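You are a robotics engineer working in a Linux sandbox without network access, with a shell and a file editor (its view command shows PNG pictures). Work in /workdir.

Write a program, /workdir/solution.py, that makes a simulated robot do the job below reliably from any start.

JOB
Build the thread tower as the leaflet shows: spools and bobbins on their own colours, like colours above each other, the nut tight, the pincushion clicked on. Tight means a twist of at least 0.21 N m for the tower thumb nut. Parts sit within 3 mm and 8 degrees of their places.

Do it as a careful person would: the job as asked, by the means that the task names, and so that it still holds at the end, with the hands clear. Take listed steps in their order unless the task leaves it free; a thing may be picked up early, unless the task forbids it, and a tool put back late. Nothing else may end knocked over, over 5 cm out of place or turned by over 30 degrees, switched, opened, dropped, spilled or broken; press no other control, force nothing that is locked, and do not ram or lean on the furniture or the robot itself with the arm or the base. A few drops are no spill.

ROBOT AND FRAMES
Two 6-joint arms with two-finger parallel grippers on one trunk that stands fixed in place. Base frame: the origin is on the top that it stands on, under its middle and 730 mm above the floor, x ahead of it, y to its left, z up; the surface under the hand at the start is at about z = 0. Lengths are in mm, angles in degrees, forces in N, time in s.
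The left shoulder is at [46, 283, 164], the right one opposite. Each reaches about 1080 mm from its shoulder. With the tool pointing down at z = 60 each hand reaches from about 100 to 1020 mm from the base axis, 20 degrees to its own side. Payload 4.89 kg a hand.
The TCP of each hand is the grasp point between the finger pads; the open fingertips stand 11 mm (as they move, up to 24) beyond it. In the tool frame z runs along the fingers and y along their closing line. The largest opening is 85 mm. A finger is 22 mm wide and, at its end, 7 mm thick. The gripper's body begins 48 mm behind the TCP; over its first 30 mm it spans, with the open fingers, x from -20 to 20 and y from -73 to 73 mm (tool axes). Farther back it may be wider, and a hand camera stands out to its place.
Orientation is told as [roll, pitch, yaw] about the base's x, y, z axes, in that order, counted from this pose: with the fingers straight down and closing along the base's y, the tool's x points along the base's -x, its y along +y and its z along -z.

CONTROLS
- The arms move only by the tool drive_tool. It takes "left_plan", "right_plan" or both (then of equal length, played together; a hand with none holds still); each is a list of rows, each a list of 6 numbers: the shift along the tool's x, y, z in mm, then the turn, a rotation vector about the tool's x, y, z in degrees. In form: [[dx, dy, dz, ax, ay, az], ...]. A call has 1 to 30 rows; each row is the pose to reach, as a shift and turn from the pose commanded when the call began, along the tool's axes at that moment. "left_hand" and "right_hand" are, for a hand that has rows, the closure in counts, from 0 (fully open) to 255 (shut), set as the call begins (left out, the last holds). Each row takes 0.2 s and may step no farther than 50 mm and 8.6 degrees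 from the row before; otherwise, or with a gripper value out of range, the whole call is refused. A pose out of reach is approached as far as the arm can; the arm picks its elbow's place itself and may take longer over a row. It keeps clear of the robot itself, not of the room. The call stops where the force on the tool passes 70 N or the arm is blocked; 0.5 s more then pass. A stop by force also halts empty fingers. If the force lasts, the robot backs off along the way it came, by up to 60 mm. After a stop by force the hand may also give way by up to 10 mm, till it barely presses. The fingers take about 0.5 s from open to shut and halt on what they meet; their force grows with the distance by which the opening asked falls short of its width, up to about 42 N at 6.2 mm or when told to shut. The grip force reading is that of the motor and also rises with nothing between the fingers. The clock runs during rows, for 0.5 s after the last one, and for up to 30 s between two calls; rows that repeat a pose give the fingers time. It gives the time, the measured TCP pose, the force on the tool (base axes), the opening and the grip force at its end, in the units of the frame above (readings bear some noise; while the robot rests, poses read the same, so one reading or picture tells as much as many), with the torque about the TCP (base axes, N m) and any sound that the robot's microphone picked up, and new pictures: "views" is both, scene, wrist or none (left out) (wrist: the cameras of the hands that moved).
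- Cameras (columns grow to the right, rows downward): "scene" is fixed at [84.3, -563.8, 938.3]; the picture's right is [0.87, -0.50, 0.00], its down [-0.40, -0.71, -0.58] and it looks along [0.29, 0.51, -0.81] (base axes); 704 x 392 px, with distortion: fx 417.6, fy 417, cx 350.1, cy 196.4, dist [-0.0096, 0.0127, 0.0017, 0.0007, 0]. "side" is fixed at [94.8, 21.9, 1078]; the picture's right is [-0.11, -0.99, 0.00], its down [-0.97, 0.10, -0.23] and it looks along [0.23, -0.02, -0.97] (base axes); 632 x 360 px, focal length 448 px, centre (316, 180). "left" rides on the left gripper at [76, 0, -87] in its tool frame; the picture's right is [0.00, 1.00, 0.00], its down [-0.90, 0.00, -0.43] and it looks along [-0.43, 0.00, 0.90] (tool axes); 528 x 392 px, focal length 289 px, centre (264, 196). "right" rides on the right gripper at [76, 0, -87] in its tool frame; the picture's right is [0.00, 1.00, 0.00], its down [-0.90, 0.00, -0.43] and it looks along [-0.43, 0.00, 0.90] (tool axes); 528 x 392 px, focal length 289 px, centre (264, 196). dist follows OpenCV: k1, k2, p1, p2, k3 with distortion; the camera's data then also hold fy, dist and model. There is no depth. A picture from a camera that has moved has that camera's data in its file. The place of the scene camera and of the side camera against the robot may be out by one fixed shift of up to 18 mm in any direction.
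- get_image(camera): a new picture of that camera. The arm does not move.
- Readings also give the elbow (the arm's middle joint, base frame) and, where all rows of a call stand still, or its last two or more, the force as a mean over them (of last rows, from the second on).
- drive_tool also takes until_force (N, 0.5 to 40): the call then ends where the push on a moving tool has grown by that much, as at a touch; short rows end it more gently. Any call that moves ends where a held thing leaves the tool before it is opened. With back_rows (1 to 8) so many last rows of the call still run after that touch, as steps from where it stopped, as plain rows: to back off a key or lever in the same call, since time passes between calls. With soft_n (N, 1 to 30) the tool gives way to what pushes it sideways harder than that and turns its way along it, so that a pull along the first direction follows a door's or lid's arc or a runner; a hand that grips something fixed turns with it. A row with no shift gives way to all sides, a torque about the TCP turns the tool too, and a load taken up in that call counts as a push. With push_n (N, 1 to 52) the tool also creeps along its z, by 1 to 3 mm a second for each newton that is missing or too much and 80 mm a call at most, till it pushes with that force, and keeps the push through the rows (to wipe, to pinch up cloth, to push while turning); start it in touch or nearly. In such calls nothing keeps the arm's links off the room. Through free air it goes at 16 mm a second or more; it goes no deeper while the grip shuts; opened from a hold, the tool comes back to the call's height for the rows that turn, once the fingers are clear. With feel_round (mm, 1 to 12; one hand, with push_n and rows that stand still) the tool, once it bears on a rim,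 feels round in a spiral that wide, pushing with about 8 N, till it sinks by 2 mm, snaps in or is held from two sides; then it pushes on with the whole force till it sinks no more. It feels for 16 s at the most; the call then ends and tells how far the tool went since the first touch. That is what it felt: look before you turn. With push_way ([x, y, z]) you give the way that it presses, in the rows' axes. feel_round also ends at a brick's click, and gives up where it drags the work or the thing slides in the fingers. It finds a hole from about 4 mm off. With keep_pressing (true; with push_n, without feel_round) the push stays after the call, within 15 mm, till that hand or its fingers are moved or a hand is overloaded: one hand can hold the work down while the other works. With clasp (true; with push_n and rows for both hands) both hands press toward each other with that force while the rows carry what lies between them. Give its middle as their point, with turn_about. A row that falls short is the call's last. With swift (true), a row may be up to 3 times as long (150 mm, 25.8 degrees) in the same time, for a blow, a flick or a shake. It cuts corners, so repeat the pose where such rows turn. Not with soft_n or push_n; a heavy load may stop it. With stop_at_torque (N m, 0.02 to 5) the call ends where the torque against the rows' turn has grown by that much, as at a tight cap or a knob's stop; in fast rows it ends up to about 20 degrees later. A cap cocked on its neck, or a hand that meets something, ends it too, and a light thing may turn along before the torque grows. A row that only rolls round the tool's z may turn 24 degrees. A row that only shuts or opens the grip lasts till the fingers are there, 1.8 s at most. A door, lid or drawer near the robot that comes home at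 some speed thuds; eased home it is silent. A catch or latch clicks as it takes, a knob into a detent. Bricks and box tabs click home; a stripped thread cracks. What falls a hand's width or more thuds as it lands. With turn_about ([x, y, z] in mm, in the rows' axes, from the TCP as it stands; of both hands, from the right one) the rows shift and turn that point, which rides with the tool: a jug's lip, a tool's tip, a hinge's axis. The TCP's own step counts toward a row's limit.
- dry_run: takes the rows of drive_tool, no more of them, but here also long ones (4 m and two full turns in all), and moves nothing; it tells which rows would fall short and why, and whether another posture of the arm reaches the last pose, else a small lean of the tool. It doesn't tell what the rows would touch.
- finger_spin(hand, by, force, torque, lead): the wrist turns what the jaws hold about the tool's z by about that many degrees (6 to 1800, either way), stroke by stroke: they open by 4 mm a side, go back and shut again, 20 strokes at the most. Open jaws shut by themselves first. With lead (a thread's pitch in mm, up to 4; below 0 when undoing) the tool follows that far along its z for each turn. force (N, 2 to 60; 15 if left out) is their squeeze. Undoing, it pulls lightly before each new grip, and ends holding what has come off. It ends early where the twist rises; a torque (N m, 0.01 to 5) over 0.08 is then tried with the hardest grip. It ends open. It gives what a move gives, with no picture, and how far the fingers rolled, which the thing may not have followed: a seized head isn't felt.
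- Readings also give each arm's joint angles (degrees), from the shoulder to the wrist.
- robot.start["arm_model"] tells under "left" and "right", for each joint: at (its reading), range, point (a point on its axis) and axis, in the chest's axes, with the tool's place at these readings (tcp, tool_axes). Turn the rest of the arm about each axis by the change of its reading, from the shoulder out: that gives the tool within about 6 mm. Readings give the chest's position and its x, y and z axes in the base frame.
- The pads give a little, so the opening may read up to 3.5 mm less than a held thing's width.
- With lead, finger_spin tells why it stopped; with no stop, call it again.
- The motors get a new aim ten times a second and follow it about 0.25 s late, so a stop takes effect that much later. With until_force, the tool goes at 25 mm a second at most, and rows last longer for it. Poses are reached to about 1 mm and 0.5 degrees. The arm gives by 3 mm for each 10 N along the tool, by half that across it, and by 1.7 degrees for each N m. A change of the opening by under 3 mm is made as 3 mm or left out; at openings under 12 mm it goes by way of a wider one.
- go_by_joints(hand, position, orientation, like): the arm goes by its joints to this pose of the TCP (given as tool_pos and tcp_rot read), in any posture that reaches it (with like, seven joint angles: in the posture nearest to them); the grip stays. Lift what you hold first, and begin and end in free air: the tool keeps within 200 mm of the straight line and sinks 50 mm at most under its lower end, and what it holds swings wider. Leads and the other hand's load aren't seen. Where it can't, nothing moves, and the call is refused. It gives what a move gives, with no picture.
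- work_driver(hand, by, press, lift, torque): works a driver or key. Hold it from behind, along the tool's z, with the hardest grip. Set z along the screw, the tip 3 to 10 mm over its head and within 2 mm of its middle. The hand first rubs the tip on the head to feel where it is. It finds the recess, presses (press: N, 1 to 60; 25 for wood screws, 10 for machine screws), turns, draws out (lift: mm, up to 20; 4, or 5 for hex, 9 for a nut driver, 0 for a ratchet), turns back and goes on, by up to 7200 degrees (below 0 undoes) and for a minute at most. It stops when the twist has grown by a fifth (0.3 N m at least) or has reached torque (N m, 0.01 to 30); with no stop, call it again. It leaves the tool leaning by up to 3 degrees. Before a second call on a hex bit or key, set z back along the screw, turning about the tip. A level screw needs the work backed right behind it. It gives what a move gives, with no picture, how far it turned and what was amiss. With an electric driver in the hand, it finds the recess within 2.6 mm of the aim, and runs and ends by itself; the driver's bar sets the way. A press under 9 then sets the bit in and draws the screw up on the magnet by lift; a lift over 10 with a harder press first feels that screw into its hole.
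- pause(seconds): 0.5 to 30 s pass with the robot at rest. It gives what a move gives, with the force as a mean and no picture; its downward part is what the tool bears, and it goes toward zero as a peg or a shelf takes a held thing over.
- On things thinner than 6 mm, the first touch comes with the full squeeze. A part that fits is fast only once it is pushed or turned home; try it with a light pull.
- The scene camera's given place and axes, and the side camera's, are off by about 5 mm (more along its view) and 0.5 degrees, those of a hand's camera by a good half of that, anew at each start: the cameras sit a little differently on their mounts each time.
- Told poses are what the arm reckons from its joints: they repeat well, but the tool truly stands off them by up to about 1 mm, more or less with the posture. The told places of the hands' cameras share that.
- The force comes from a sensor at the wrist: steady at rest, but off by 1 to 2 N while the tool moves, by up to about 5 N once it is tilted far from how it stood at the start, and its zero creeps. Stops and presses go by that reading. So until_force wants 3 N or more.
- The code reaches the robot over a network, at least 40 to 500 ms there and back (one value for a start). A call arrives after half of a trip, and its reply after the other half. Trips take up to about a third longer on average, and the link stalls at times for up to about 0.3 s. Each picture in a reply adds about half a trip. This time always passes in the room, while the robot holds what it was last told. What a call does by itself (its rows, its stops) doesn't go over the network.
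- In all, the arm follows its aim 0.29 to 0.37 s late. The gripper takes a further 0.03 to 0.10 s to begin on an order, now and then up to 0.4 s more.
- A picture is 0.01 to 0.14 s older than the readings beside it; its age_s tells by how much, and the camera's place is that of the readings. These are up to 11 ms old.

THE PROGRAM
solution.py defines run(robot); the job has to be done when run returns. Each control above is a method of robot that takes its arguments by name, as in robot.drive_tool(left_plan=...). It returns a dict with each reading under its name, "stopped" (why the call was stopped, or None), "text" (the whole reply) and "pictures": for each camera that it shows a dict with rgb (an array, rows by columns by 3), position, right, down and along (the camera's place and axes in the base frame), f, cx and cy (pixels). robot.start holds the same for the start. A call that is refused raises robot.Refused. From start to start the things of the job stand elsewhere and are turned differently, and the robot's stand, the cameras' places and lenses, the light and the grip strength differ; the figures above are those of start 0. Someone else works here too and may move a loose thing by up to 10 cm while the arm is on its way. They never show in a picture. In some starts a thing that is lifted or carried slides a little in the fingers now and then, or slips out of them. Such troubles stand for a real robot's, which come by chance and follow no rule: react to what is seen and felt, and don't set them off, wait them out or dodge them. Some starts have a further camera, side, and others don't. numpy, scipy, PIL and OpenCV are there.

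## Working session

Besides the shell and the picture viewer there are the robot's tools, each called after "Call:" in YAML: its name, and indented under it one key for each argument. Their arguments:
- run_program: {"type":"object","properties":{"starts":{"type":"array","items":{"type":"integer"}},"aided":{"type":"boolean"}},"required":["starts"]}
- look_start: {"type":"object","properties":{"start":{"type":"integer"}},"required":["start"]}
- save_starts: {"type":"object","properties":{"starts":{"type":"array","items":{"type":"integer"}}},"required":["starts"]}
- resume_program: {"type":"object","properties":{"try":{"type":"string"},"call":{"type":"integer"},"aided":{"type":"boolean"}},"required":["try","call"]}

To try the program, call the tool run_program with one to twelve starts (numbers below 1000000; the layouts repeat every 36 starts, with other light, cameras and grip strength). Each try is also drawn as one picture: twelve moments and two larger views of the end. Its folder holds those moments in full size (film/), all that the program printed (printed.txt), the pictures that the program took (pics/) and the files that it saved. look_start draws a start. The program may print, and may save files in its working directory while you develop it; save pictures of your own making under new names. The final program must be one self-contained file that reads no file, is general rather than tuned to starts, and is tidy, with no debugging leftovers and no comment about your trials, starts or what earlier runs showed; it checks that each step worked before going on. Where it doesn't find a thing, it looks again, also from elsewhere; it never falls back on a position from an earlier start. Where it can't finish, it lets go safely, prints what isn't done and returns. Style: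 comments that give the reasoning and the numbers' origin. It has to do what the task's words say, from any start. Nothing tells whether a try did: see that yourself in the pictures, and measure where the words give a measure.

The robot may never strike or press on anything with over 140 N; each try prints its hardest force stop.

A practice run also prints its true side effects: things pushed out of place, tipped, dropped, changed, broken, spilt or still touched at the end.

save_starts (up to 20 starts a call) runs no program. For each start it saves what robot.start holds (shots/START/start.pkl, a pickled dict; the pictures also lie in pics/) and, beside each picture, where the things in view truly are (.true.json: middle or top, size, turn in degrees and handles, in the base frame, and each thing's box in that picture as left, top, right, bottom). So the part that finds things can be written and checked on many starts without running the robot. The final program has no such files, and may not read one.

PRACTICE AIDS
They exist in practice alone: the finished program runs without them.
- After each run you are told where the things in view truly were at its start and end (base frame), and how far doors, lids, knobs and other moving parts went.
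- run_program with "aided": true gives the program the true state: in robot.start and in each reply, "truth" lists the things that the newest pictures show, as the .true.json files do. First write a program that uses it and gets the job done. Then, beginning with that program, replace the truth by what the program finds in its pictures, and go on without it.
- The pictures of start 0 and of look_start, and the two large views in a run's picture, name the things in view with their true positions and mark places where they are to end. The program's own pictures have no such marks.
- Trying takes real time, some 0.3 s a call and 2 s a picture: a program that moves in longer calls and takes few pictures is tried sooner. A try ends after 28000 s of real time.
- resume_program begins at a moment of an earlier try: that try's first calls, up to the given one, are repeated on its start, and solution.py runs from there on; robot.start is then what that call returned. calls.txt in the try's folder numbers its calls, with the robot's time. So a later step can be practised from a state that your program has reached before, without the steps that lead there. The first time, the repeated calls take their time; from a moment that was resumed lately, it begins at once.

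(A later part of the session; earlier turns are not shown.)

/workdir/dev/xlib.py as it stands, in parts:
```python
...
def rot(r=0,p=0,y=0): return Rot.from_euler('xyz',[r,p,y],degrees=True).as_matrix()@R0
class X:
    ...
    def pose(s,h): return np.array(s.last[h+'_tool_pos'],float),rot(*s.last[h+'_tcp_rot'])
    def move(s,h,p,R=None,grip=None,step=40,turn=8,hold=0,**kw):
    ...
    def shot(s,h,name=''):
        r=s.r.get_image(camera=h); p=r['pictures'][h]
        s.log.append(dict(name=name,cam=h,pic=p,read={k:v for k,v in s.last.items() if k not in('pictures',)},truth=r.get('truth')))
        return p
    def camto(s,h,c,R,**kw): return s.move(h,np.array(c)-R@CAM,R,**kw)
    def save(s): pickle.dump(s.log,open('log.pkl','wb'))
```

View /workdir/tmp/l0.png

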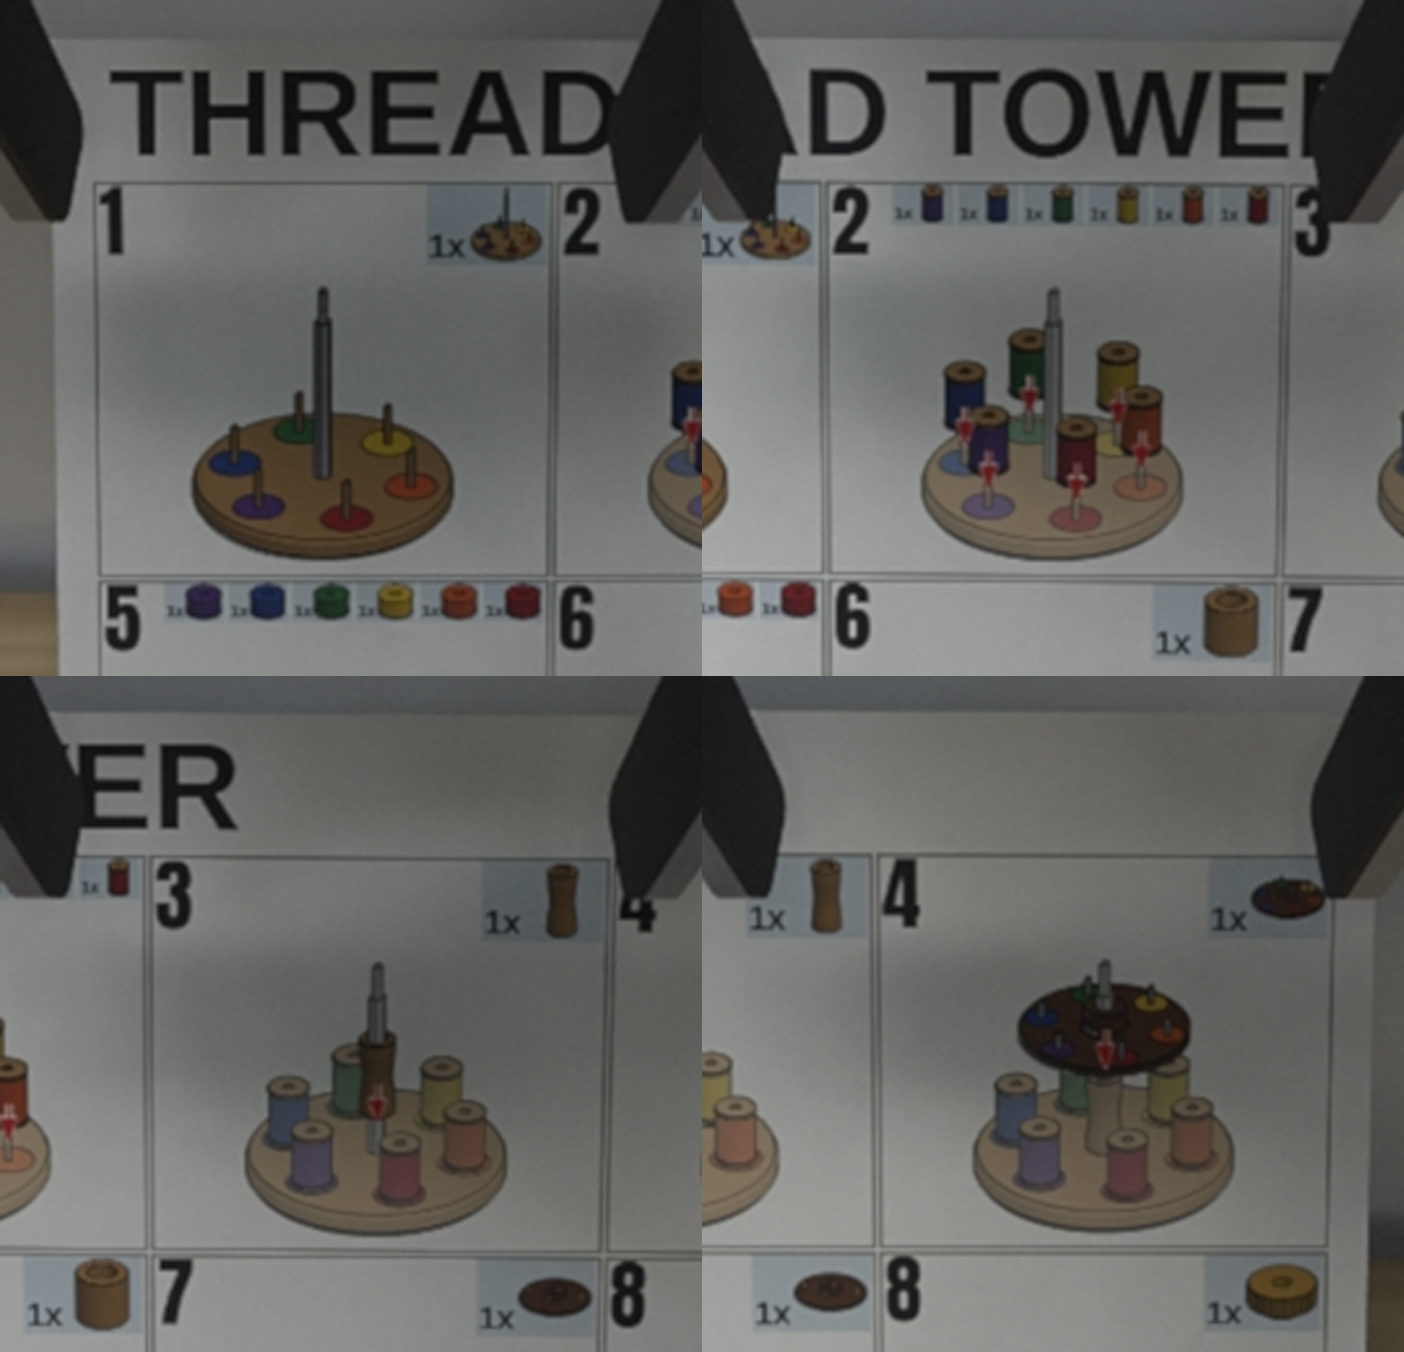

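View /workdir/tmp/l1.png

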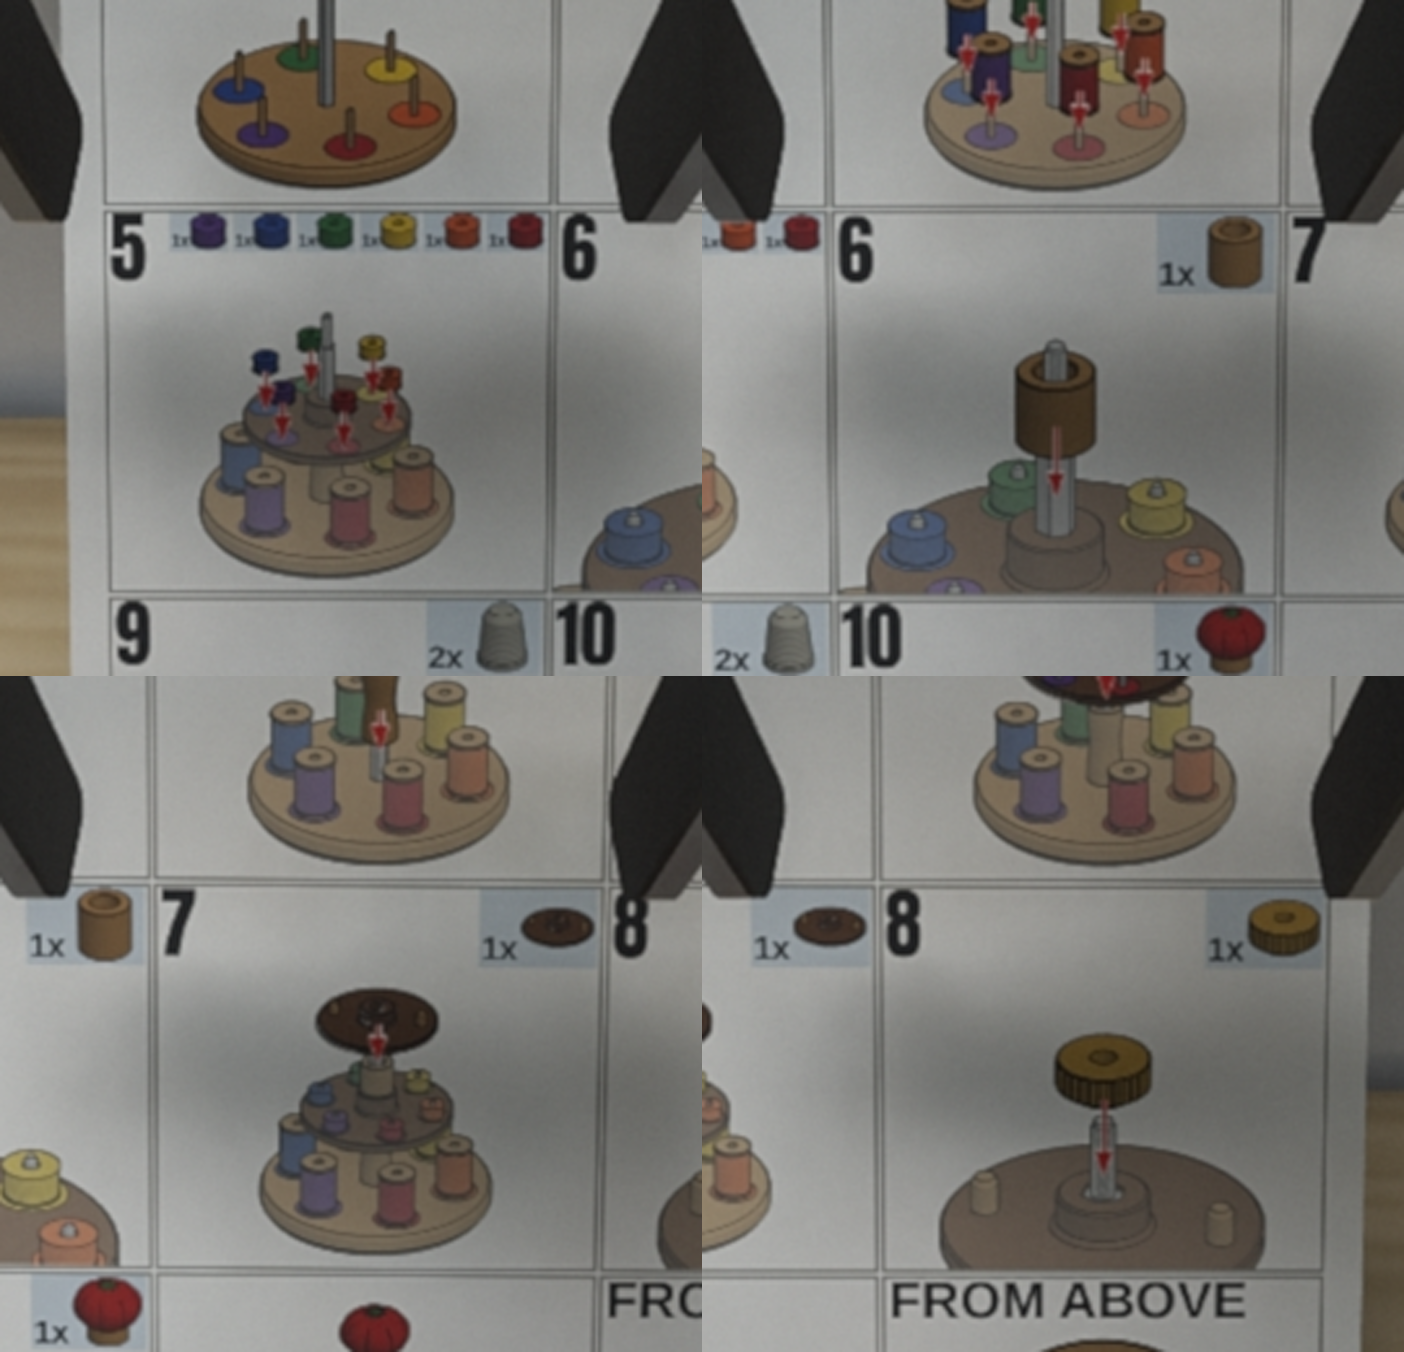

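View /workdir/tmp/l2.png

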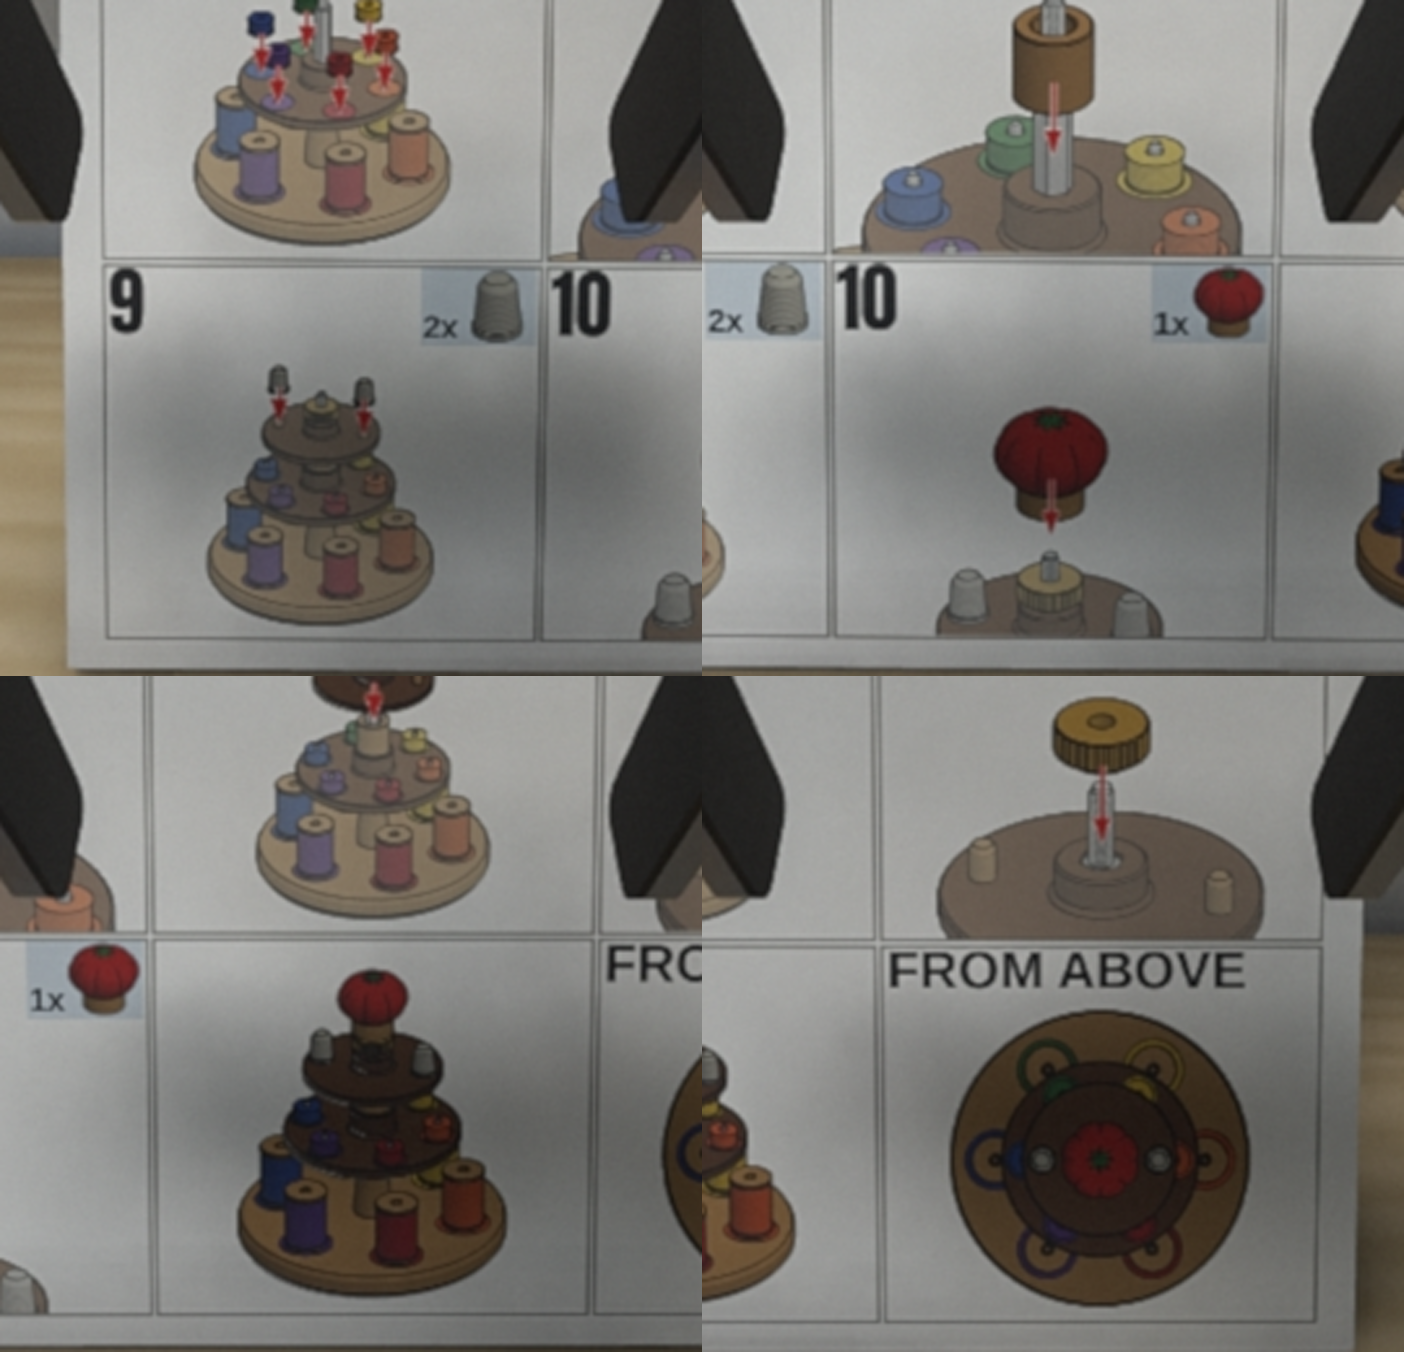

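View /workdir/tmp/t12.png

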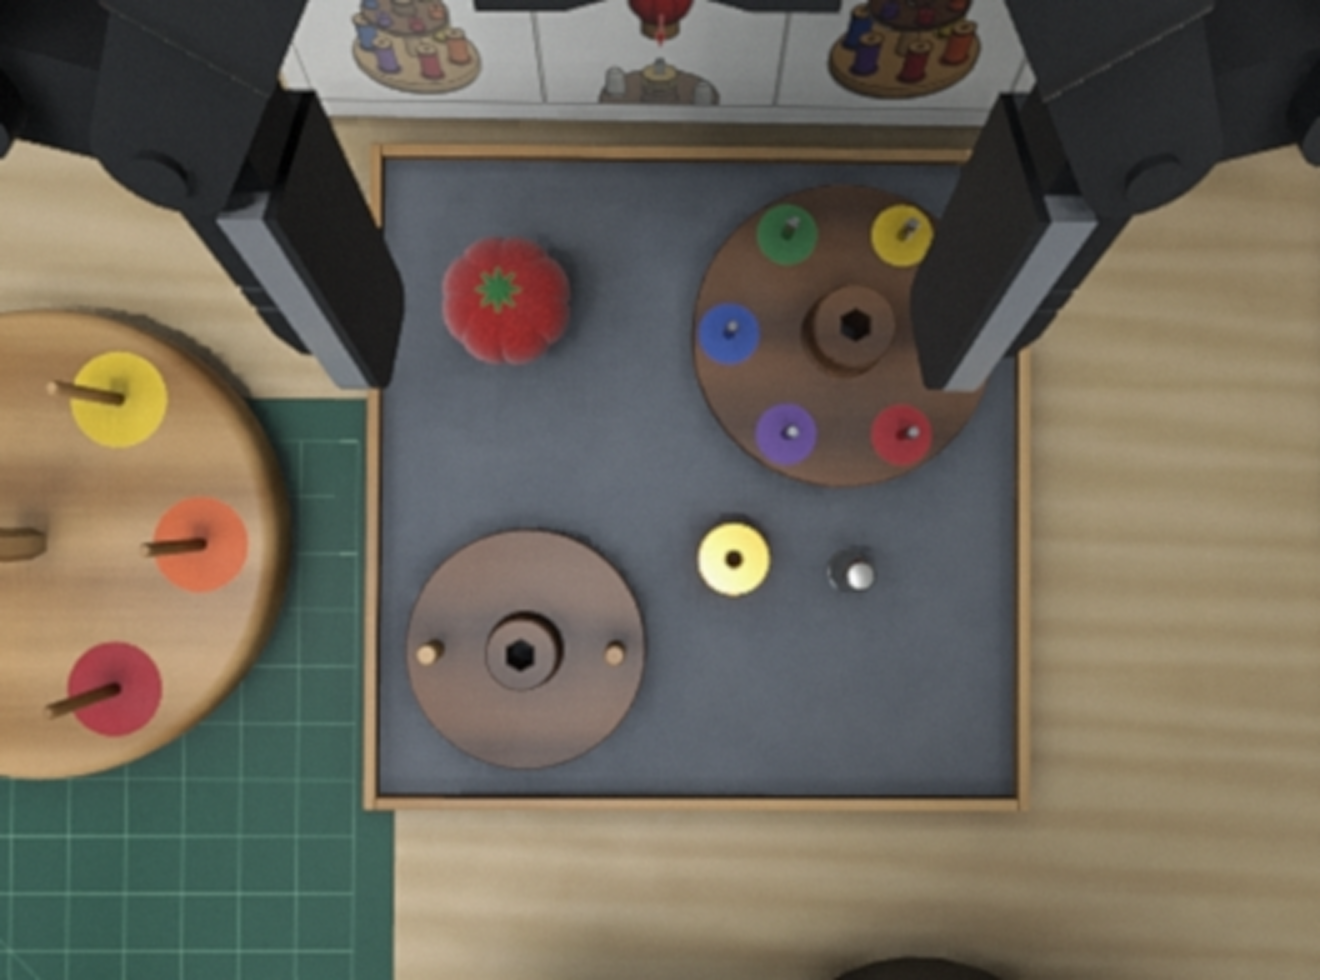

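View /workdir/tmp/t13.png

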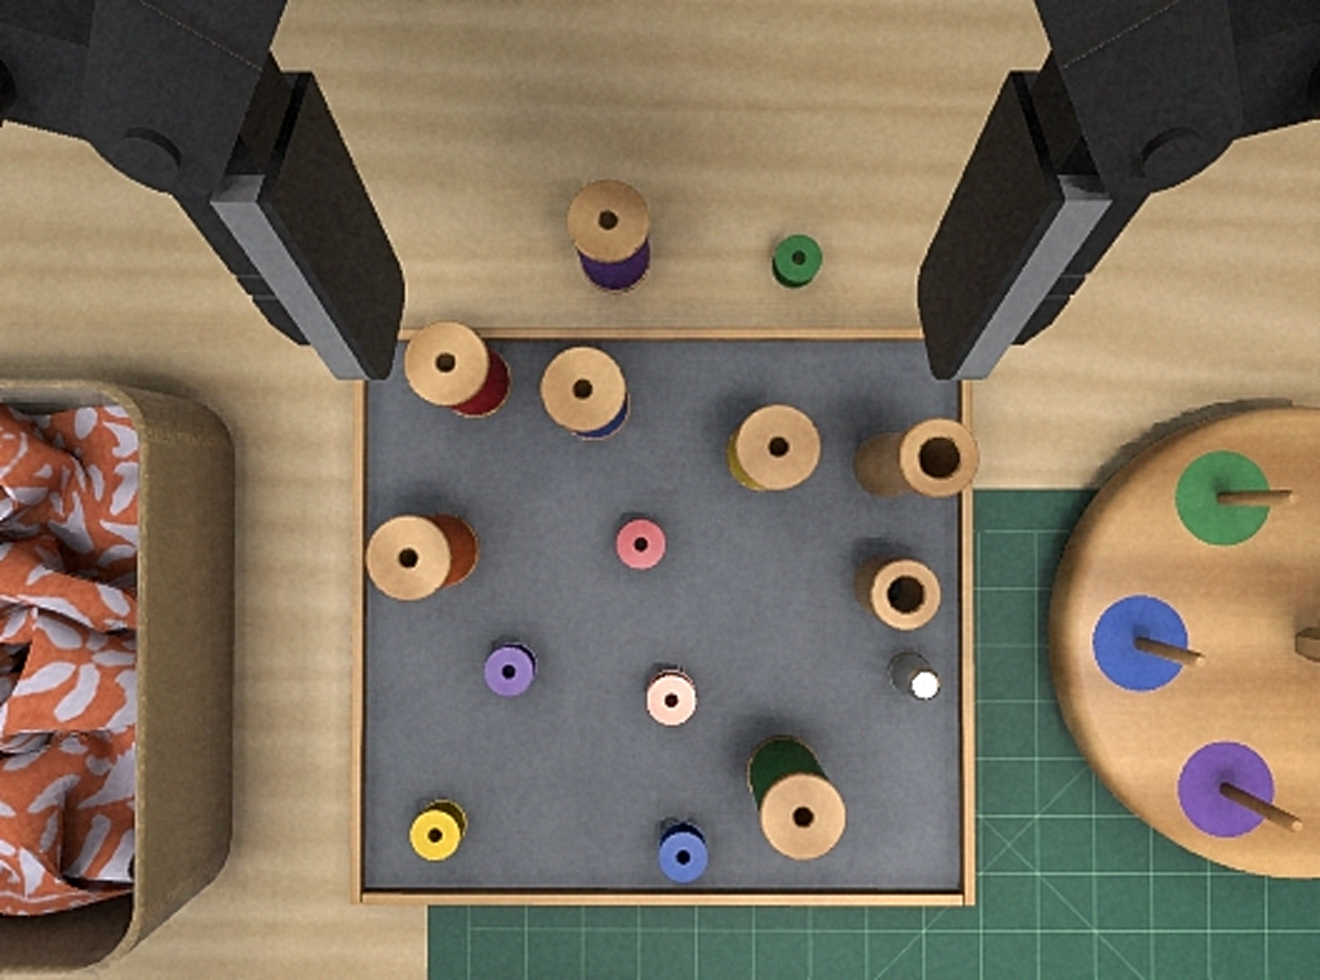

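View /workdir/tmp/t14.png

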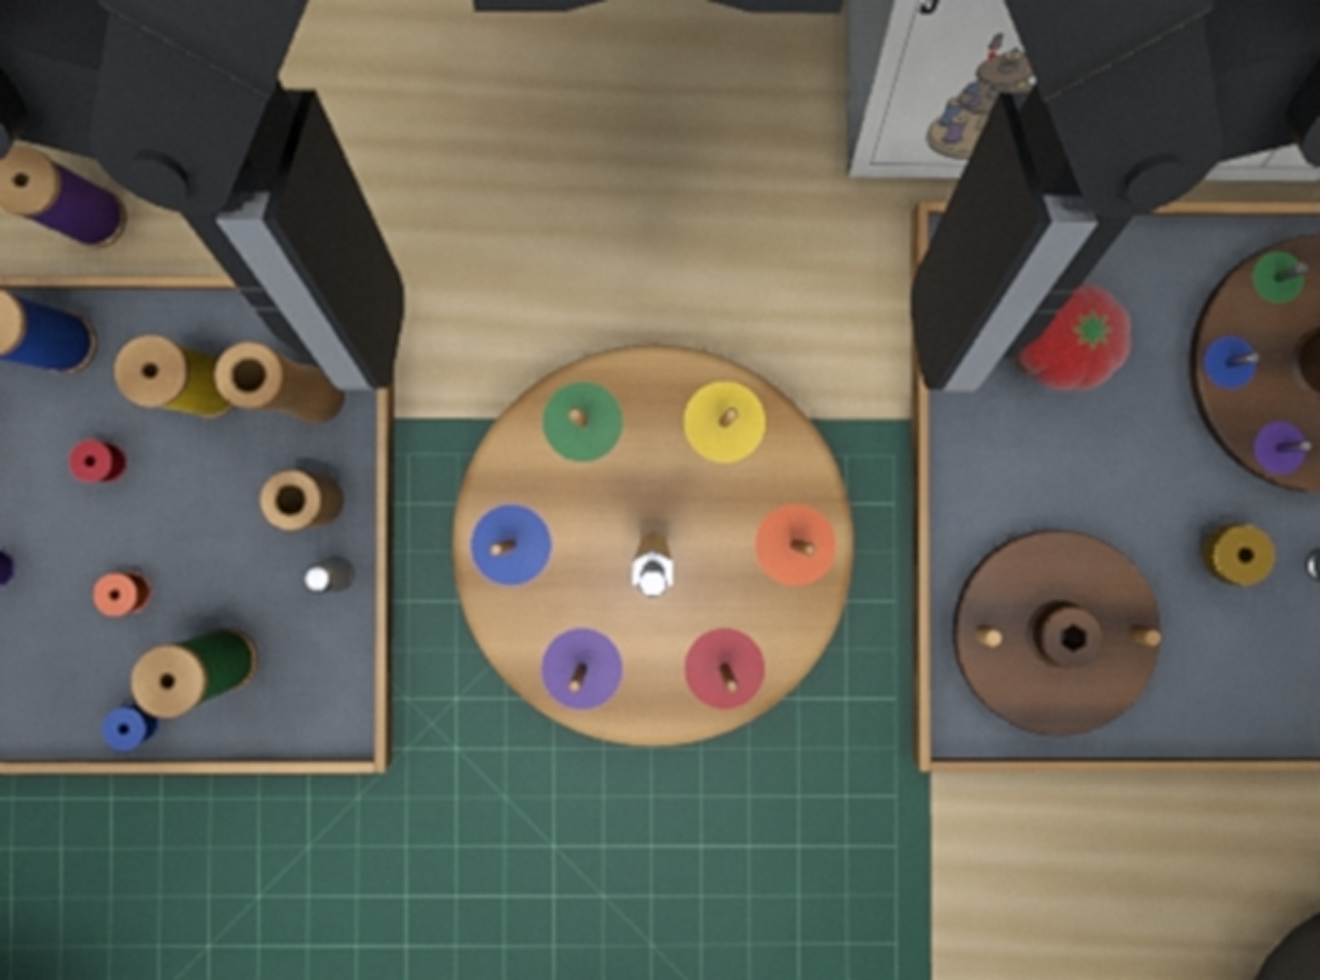

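View /workdir/runs/002_start0/film.png

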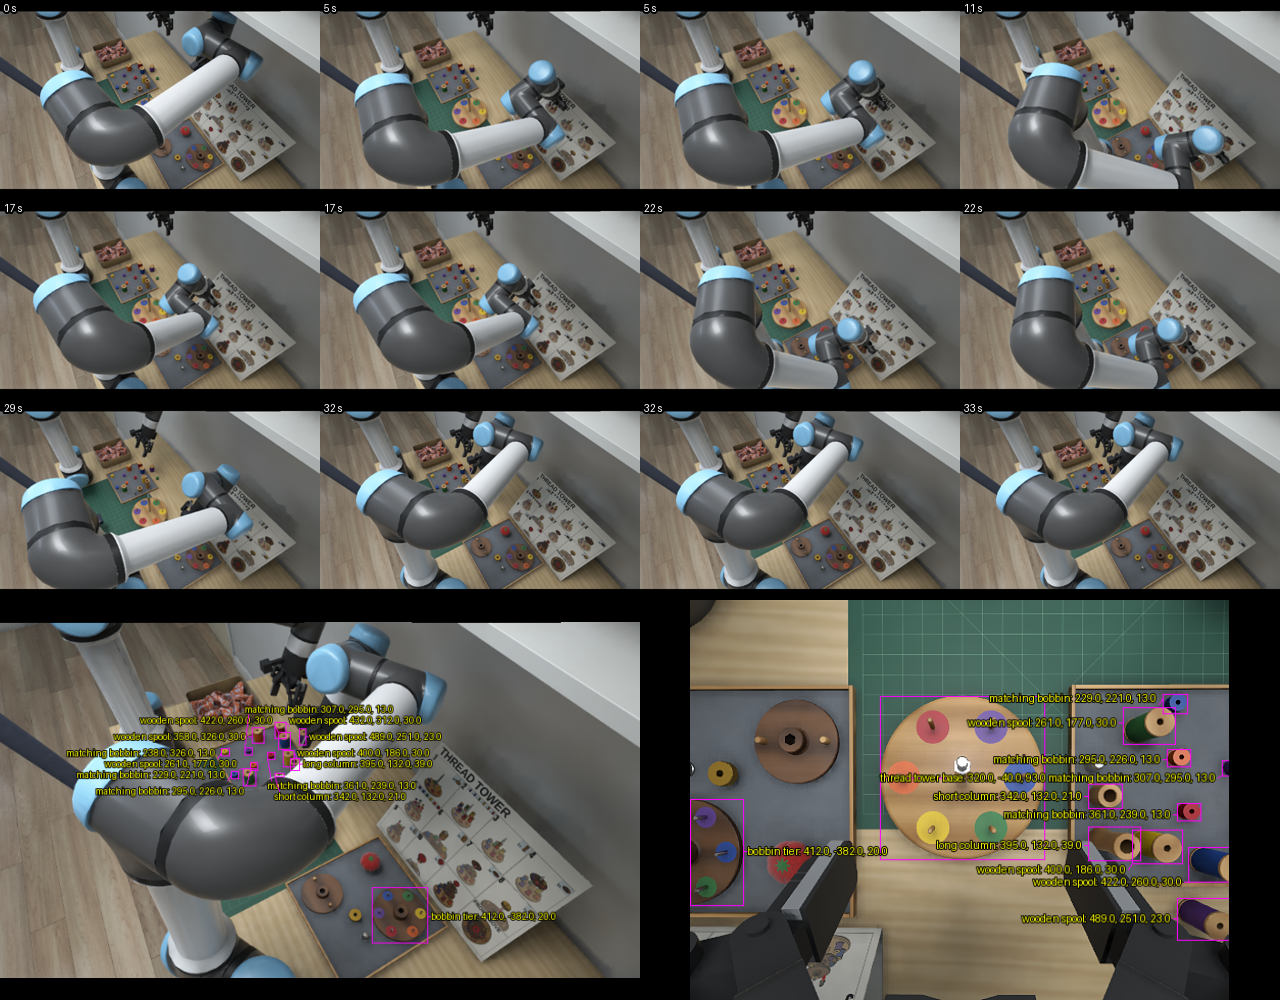

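```bash
cd /workdir; python3 -c "
import pickle,numpy as np,sys
sys.path.insert(0,'dev')
from xlib import *
np.set_printoptions(precision=2,suppress=True)
for i in range(6):
    s=pickle.load(open(f'shots/{i}/start.pkl','rb'))
    for h in('left','right'):
        p=s['pictures'][h];R=rot(*s[h+'_tcp_rot']);C=np.array([p['right'],p['down'],p['along']]).T
        print(i,h,R.T@(p['position']-s[h+'_tool_pos']),Rot.from_matrix(R.T@C).as_euler('zyx',degrees=True))
L=pickle.load(open('runs/002_start0/log.pkl','rb'))
for l in L[:15]:
        s=l['read'];h=l['cam']
        p=l['pic'];R=rot(*s[h+'_tcp_rot']);C=np.array([p['right'],p['down'],p['along']]).T
        print(h,R.T@(p['position']-s[h+'_tool_pos']),Rot.from_matrix(R.T@C).as_euler('zyx',degrees=True))
"
cat runs/002_start0/calls.txt | head -8
cat > dev/e2.py <<'E'
def view(x,h,tgt,dist,pitch,yaw,name):
    R=rot(0,pitch,yaw)
    al=R@np.array([-0.43,0,0.903])
    x.camto(h,np.array(tgt)-al*dist,R,hold=2)
    x.shot(h,name)
def run(robot):
    x=X(robot)
    print(robot.get_image(camera='left').keys())
    B=[320,-40,20]
    x.move('left',[450,350,330])
    x.move('right',[400,-100,300])
    for d,p,y in ((330,0,0),(330,0,60),(330,0,120),(330,20,60),(330,25,-30),(330,0,-60),(330,-20,0),(400,-10,30)):
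        view(x,'right',[320,-40,60],d,p,y,'base')
    view(x,'right',[320,-40,175],150,-20,30,'rod')
    view(x,'right',[320,-40,175],150,-40,80,'rod')
    view(x,'right',[320,-40,186],150,10,80,'rod')
    x.move('right',[320,-170,240],rot(0,0,80))
    view(x,'right',[320,-112,40],150,-25,80,'peg')
    x.move('right',[320,-250,150],rot(0,0,0))
    for nm,t in (('top',[268,-240,25]),('nut',[308,-332,15]),('thimble',[303,-383,20]),('tier',[412,-382,25]),('cushion',[413,-238,45])):
        view(x,'right',t,165,15,0,nm)
        view(x,'right',t,165,-20,0,nm)
    x.move('right',[400,-330,330],rot(0,0,0))
    x.move('left',[400,50,300])
    for d,p,y in ((330,0,0),(330,0,-60),(330,0,-120),(330,20,-60),(330,25,30),(330,0,60),(330,-20,0),(400,-10,-30)):
        view(x,'left',[320,-40,60],d,p,y,'base')
    x.move('left',[400,200,300],rot())
    for nm,t in (('spool',[489,251,35]),('bobbin',[486,170,12]),('long',[395,132,60])):
        view(x,'left',t,165,15,0,nm)
        view(x,'left',t,165,-20,0,nm)
        p,R=x.pose('left'); x.move('left',p+[0,0,50])
    x.save()
E
cat dev/xlib.py dev/e2.py > solution.py
```

```text
0 left [ 76.25   0.   -87.33] [ 89.96 -25.44   0.04]
0 right [ 76.35   1.38 -87.06] [ 89.91 -25.52   0.07]
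1 left [ 76.4   0.  -87.3] [ 90.02 -25.5    0.05]
1 right [ 75.9  -0.9 -86.8] [ 90.01 -25.54   0.06]
2 left [ 76.2   0.1 -87.5] [ 89.85 -25.51  -0.06]
2 right [ 77.9   0.7 -87.3] [ 89.9  -25.5   -0.05]
3 left [ 76.15  -0.23 -87.23] [ 89.91 -25.49  -0.01]
3 right [ 76.4  -1.4 -86.7] [ 89.82 -25.53  -0.05]
4 left [ 76.3    0.03 -87.4 ] [ 90.05 -25.43   0.05]
4 right [ 76.5   -1.17 -87.2 ] [ 90.03 -25.49   0.03]
5 left [ 76.1   0.1 -87.1] [ 90.01 -25.51   0.04]
5 right [ 77.1   0.8 -86.9] [ 90.   -25.52   0.05]
right [ 76.26   1.32 -86.54] [ 89.91 -25.54  -0.09]
right [ 75.93   1.49 -87.19] [ 89.91 -25.45   0.02]
right [ 76.23   1.68 -86.9 ] [ 89.99 -25.46   0.11]
right [ 76.24   1.11 -86.9 ] [ 90.01 -25.47   0.1 ]
right [ 76.84   1.96 -87.16] [ 90.   -25.42   0.04]
right [ 76.02   1.58 -87.24] [ 89.92 -25.46  -0.11]
right [ 76.11   1.22 -86.81] [ 89.85 -25.45  -0.22]
right [ 76.28   1.41 -87.28] [ 89.95 -25.45  -0.1 ]
right [ 76.38   1.38 -86.77] [ 89.98 -25.43  -0.01]
right [ 75.99   1.69 -87.12] [ 89.97 -25.53   0.16]
right [ 76.49   1.22 -87.18] [ 89.93 -25.47   0.1 ]
right [ 76.13   1.52 -87.19] [ 89.94 -25.5    0.09]
right [ 76.01   1.21 -87.05] [ 89.99 -25.34  -0.07]
left [ 76.52   0.2  -87.19] [ 89.93 -25.41   0.09]
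right [ 75.91   1.03 -87.5 ] [ 89.97 -25.46  -0.11]
1 1.8 s drive_tool
2 3.6 s drive_tool
3 3.8 s get_image
4 5.4 s drive_tool
5 5.6 s get_image
6 7.2 s drive_tool
7 7.5 s get_image
8 9.1 s drive_tool
```

Call:
run_program:
  starts: [0]
  aided: true

```text
start 0: the program ran to its end; ended at 122 s after 83 calls; force stops 0; side effects: none; picture: runs/003_start0/film.png
truly, at the start (base frame, mm): thread tower base middle [320.0, -40.0, 93.0], turned -90.0 degrees; wooden spool middle [432.0, 312.0, 30.0], turned 177.0 degrees; matching bobbin middle [361.0, 239.0, 13.0], turned 133.0 degrees; wooden spool middle [358.0, 326.0, 30.0], turned -90.0 degrees; matching bobbin middle [295.0, 226.0, 13.0], turned -179.0 degrees; wooden spool middle [400.0, 186.0, 30.0], turned -31.0 degrees; matching bobbin middle [238.0, 326.0, 13.0], turned -90.0 degrees; wooden spool middle [261.0, 177.0, 30.0], turned -101.0 degrees; matching bobbin middle [486.0, 170.0, 6.0], turned -153.0 degrees; wooden spool middle [422.0, 260.0, 30.0], turned -90.0 degrees; matching bobbin middle [229.0, 221.0, 13.0], turned -171.0 degrees; wooden spool middle [489.0, 251.0, 23.0], turned -58.0 degrees; matching bobbin middle [307.0, 295.0, 13.0], turned -56.0 degrees; long column middle [395.0, 132.0, 39.0], turned -3.0 degrees; short column middle [342.0, 132.0, 21.0], turned -90.0 degrees; bobbin tier middle [412.0, -382.0, 20.0], turned -90.0 degrees
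truly, at the end (base frame, mm): thread tower base middle [320.0, -40.0, 93.0], turned -90.0 degrees; wooden spool middle [432.0, 312.0, 30.0], turned 177.0 degrees; matching bobbin middle [361.0, 239.0, 13.0], turned 133.0 degrees; wooden spool middle [358.0, 326.0, 30.0], turned -90.0 degrees; matching bobbin middle [295.0, 226.0, 13.0], turned -179.0 degrees; wooden spool middle [400.0, 186.0, 30.0], turned -31.0 degrees; matching bobbin middle [238.0, 326.0, 13.0], turned -90.0 degrees; wooden spool middle [261.0, 177.0, 30.0], turned -101.0 degrees; matching bobbin middle [486.0, 170.0, 6.0], turned -153.0 degrees; wooden spool middle [422.0, 260.0, 30.0], turned -90.0 degrees; matching bobbin middle [229.0, 221.0, 13.0], turned -171.0 degrees; wooden spool middle [489.0, 251.0, 23.0], turned -58.0 degrees; matching bobbin middle [307.0, 295.0, 13.0], turned -56.0 degrees; long column middle [395.0, 132.0, 39.0], turned -3.0 degrees; short column middle [342.0, 132.0, 21.0], turned -90.0 degrees; bobbin tier middle [412.0, -382.0, 20.0], turned -90.0 degrees
04, -0.03, 0.0] w 85.2 0.0 t 73.9 None
move left [254.1 -40.  271. ] -> [253.6, -39.6, 271.7] [0.0, -0.1, 0.0] F [0.1, 0.8, 0.2] T [-0.11, 0.02, 0.0] w 85.2 0.0 t 76.2 None
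move left [287.   17.1 271. ] -> [286.9, 16.7, 270.3] [-0.3, 0.0, -60.1] F [0.4, 0.0, 0.0] T [-0.01, 0.05, 0.0] w 85.2 0.1 t 79.5 None
move left [353.   17.1 271. ] -> [353.0, 17.7, 270.8] [0.3, 0.0, -119.8] F [0.2, 0.6, 0.4] T [-0.11, 0.02, 0.0] w 85.2 0.1 t 82.8 None
move left [325.1 -48.9 280.8] -> [325.1, -49.1, 280.7] [0.1, 20.1, -59.9] F [0.5, -0.3, 0.0] T [0.03, 0.09, 0.02] w 85.2 0.0 t 86.0 None
move left [345.5 -25.3 279.1] -> [345.8, -26.1, 279.7] [0.1, 25.1, 29.9] F [0.0, 1.0, 0.8] T [-0.14, -0.07, 0.07] w 85.2 0.0 t 90.1 None
move left [287.  -97.1 271. ] -> [287.2, -96.6, 271.0] [-0.4, 0.2, 60.0] F [0.1, 0.5, 0.5] T [-0.06, 0.04, 0.0] w 85.2 0.1 t 92.8 None
move left [185.9 -40.  235.7] -> [185.2, -39.6, 236.2] [0.2, -19.9, 0.1] F [0.3, -0.2, -0.3] T [0.04, 0.02, 0.01] w 85.2 0.1 t 96.1 None
move left [196.9  31.1 313.4] -> [197.3, 31.1, 313.8] [-0.2, -9.9, -30.0] F [-0.1, 0.2, 0.0] T [-0.04, -0.02, -0.01] w 85.2 0.1 t 98.6 None
move left [400 200 300] -> [400.6, 199.3, 300.6] [0.2, -0.1, -0.3] F [0.5, -0.2, 0.1] T [0.01, 0.03, 0.0] w 85.2 0.1 t 101.2 None
move left [509.9 251.   93.6] -> [510.1, 251.3, 93.2] [0.2, 15.3, 0.0] F [0.3, 0.5, 0.6] T [-0.1, 0.01, 0.03] w 85.2 0.1 t 103.8 None
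move left [472.5 251.   95. ] -> [472.4, 250.2, 94.9] [-0.2, -20.2, 0.2] F [0.0, -0.1, -0.4] T [0.02, -0.03, 0.01] w 85.2 0.2 t 106.4 None
move left [472.4 250.2 144.9] -> [471.2, 250.7, 145.0] [-0.2, -20.2, 0.2] F [-0.6, -0.5, 0.0] T [0.07, -0.08, 0.01] w 85.2 0.0 t 108.1 None
move left [506.9 170.   70.6] -> [507.7, 170.5, 70.4] [0.1, 15.1, 0.2] F [0.3, 1.0, 0.8] T [-0.15, 0.01, 0.04] w 85.2 0.0 t 110.4 None
move left [469.5 170.   72. ] -> [469.9, 169.8, 72.2] [-0.2, -20.0, 0.2] F [0.0, 0.0, 0.2] T [0.0, 0.0, 0.0] w 85.2 0.0 t 113.1 None
move left [469.9 169.8 122.2] -> [469.7, 170.1, 122.0] [-0.2, -19.9, 0.2] F [-0.2, 0.3, -0.3] T [-0.03, -0.05, -0.02] w 85.2 0.0 t 114.8 None
move left [415.9 132.  118.6] -> [415.7, 131.6, 119.1] [0.2, 14.7, -0.1] F [1.2, 1.1, 0.3] T [-0.17, 0.15, 0.04] w 85.2 0.1 t 117.1 None
move left [378.5 132.  120. ] -> [378.5, 131.8, 119.5] [-0.2, -19.9, -0.1] F [-0.5, -0.3, 0.3] T [0.04, -0.05, 0.02] w 85.2 0.1 t 119.8 None
move left [378.5 131.8 169.5] -> [378.3, 132.2, 169.4] [-0.1, -19.9, -0.1] F [0.0, -0.1, -0.1] T [0.02, 0.0, -0.01] w 85.2 0.1 t 121.5 None
```

View /workdir/tmp/side2.png

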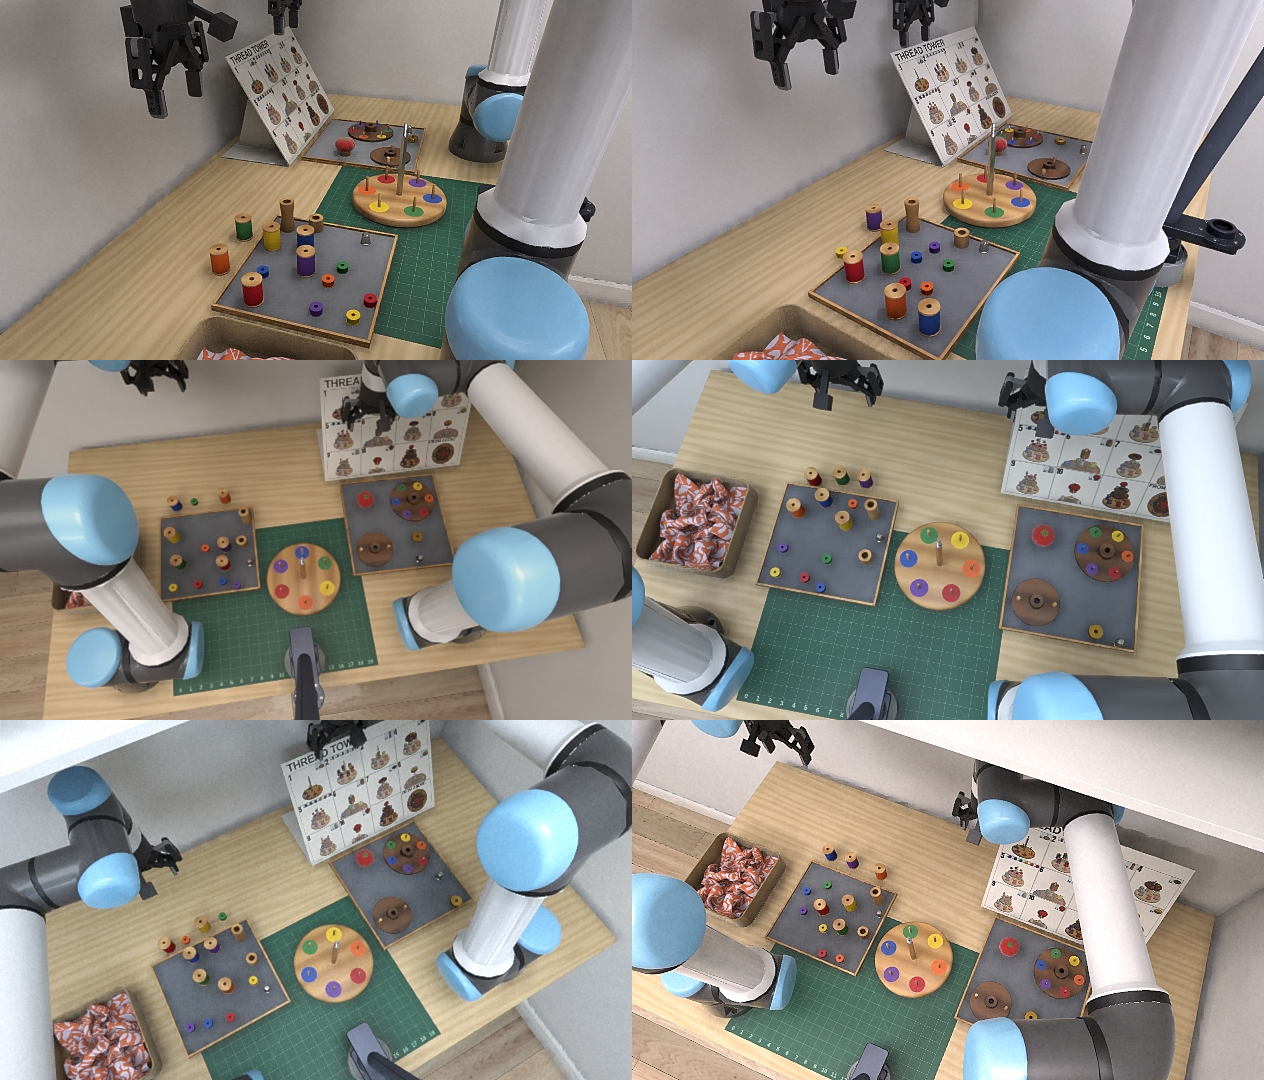

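```bash
cd /workdir; head -3 runs/003_start0/printed.txt; grep -v None runs/003_start0/printed.txt; python3 -c "
import pickle,cv2,numpy as np
L=pickle.load(open('runs/003_start0/log.pkl','rb'))
print([(i,l['name']) for i,l in enumerate(L)])
ims=[l['pic']['rgb'][::-1,::-1,::-1] for l in L]
idx=[i for i,l in enumerate(L) if l['name']!='base']
g=[cv2.resize(ims[i][126:266,194:334],None,fx=2.4,fy=2.4,interpolation=cv2.INTER_CUBIC) for i in idx]
cv2.imwrite('tmp/a.png',np.vstack([np.hstack(g[k:k+5]) for k in range(0,20,5)]))
"
```

```text
dict_keys(['stopped', 'text', 'taken', 'truth', 'pictures'])
move left [450 350 330] -> [449.7, 349.3, 330.2] [-0.1, -0.2, 0.0] F [0.1, 0.0, 0.0] T [0.0, 0.03, -0.01] w 85.2 0.0 t 2.2 None
move right [ 400 -100  300] -> [399.9, -100.5, 300.0] [0.0, -0.1, 0.1] F [0.3, -0.2, 0.0] T [0.05, 0.06, 0.0] w 85.2 0.0 t 3.9 None
dict_keys(['stopped', 'text', 'taken', 'truth', 'pictures'])
[(0, 'base'), (1, 'base'), (2, 'base'), (3, 'base'), (4, 'base'), (5, 'base'), (6, 'base'), (7, 'base'), (8, 'rod'), (9, 'rod'), (10, 'rod'), (11, 'peg'), (12, 'top'), (13, 'top'), (14, 'nut'), (15, 'nut'), (16, 'thimble'), (17, 'thimble'), (18, 'tier'), (19, 'tier'), (20, 'cushion'), (21, 'cushion'), (22, 'base'), (23, 'base'), (24, 'base'), (25, 'base'), (26, 'base'), (27, 'base'), (28, 'base'), (29, 'base'), (30, 'spool'), (31, 'spool'), (32, 'bobbin'), (33, 'bobbin'), (34, 'long'), (35, 'long')]
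```

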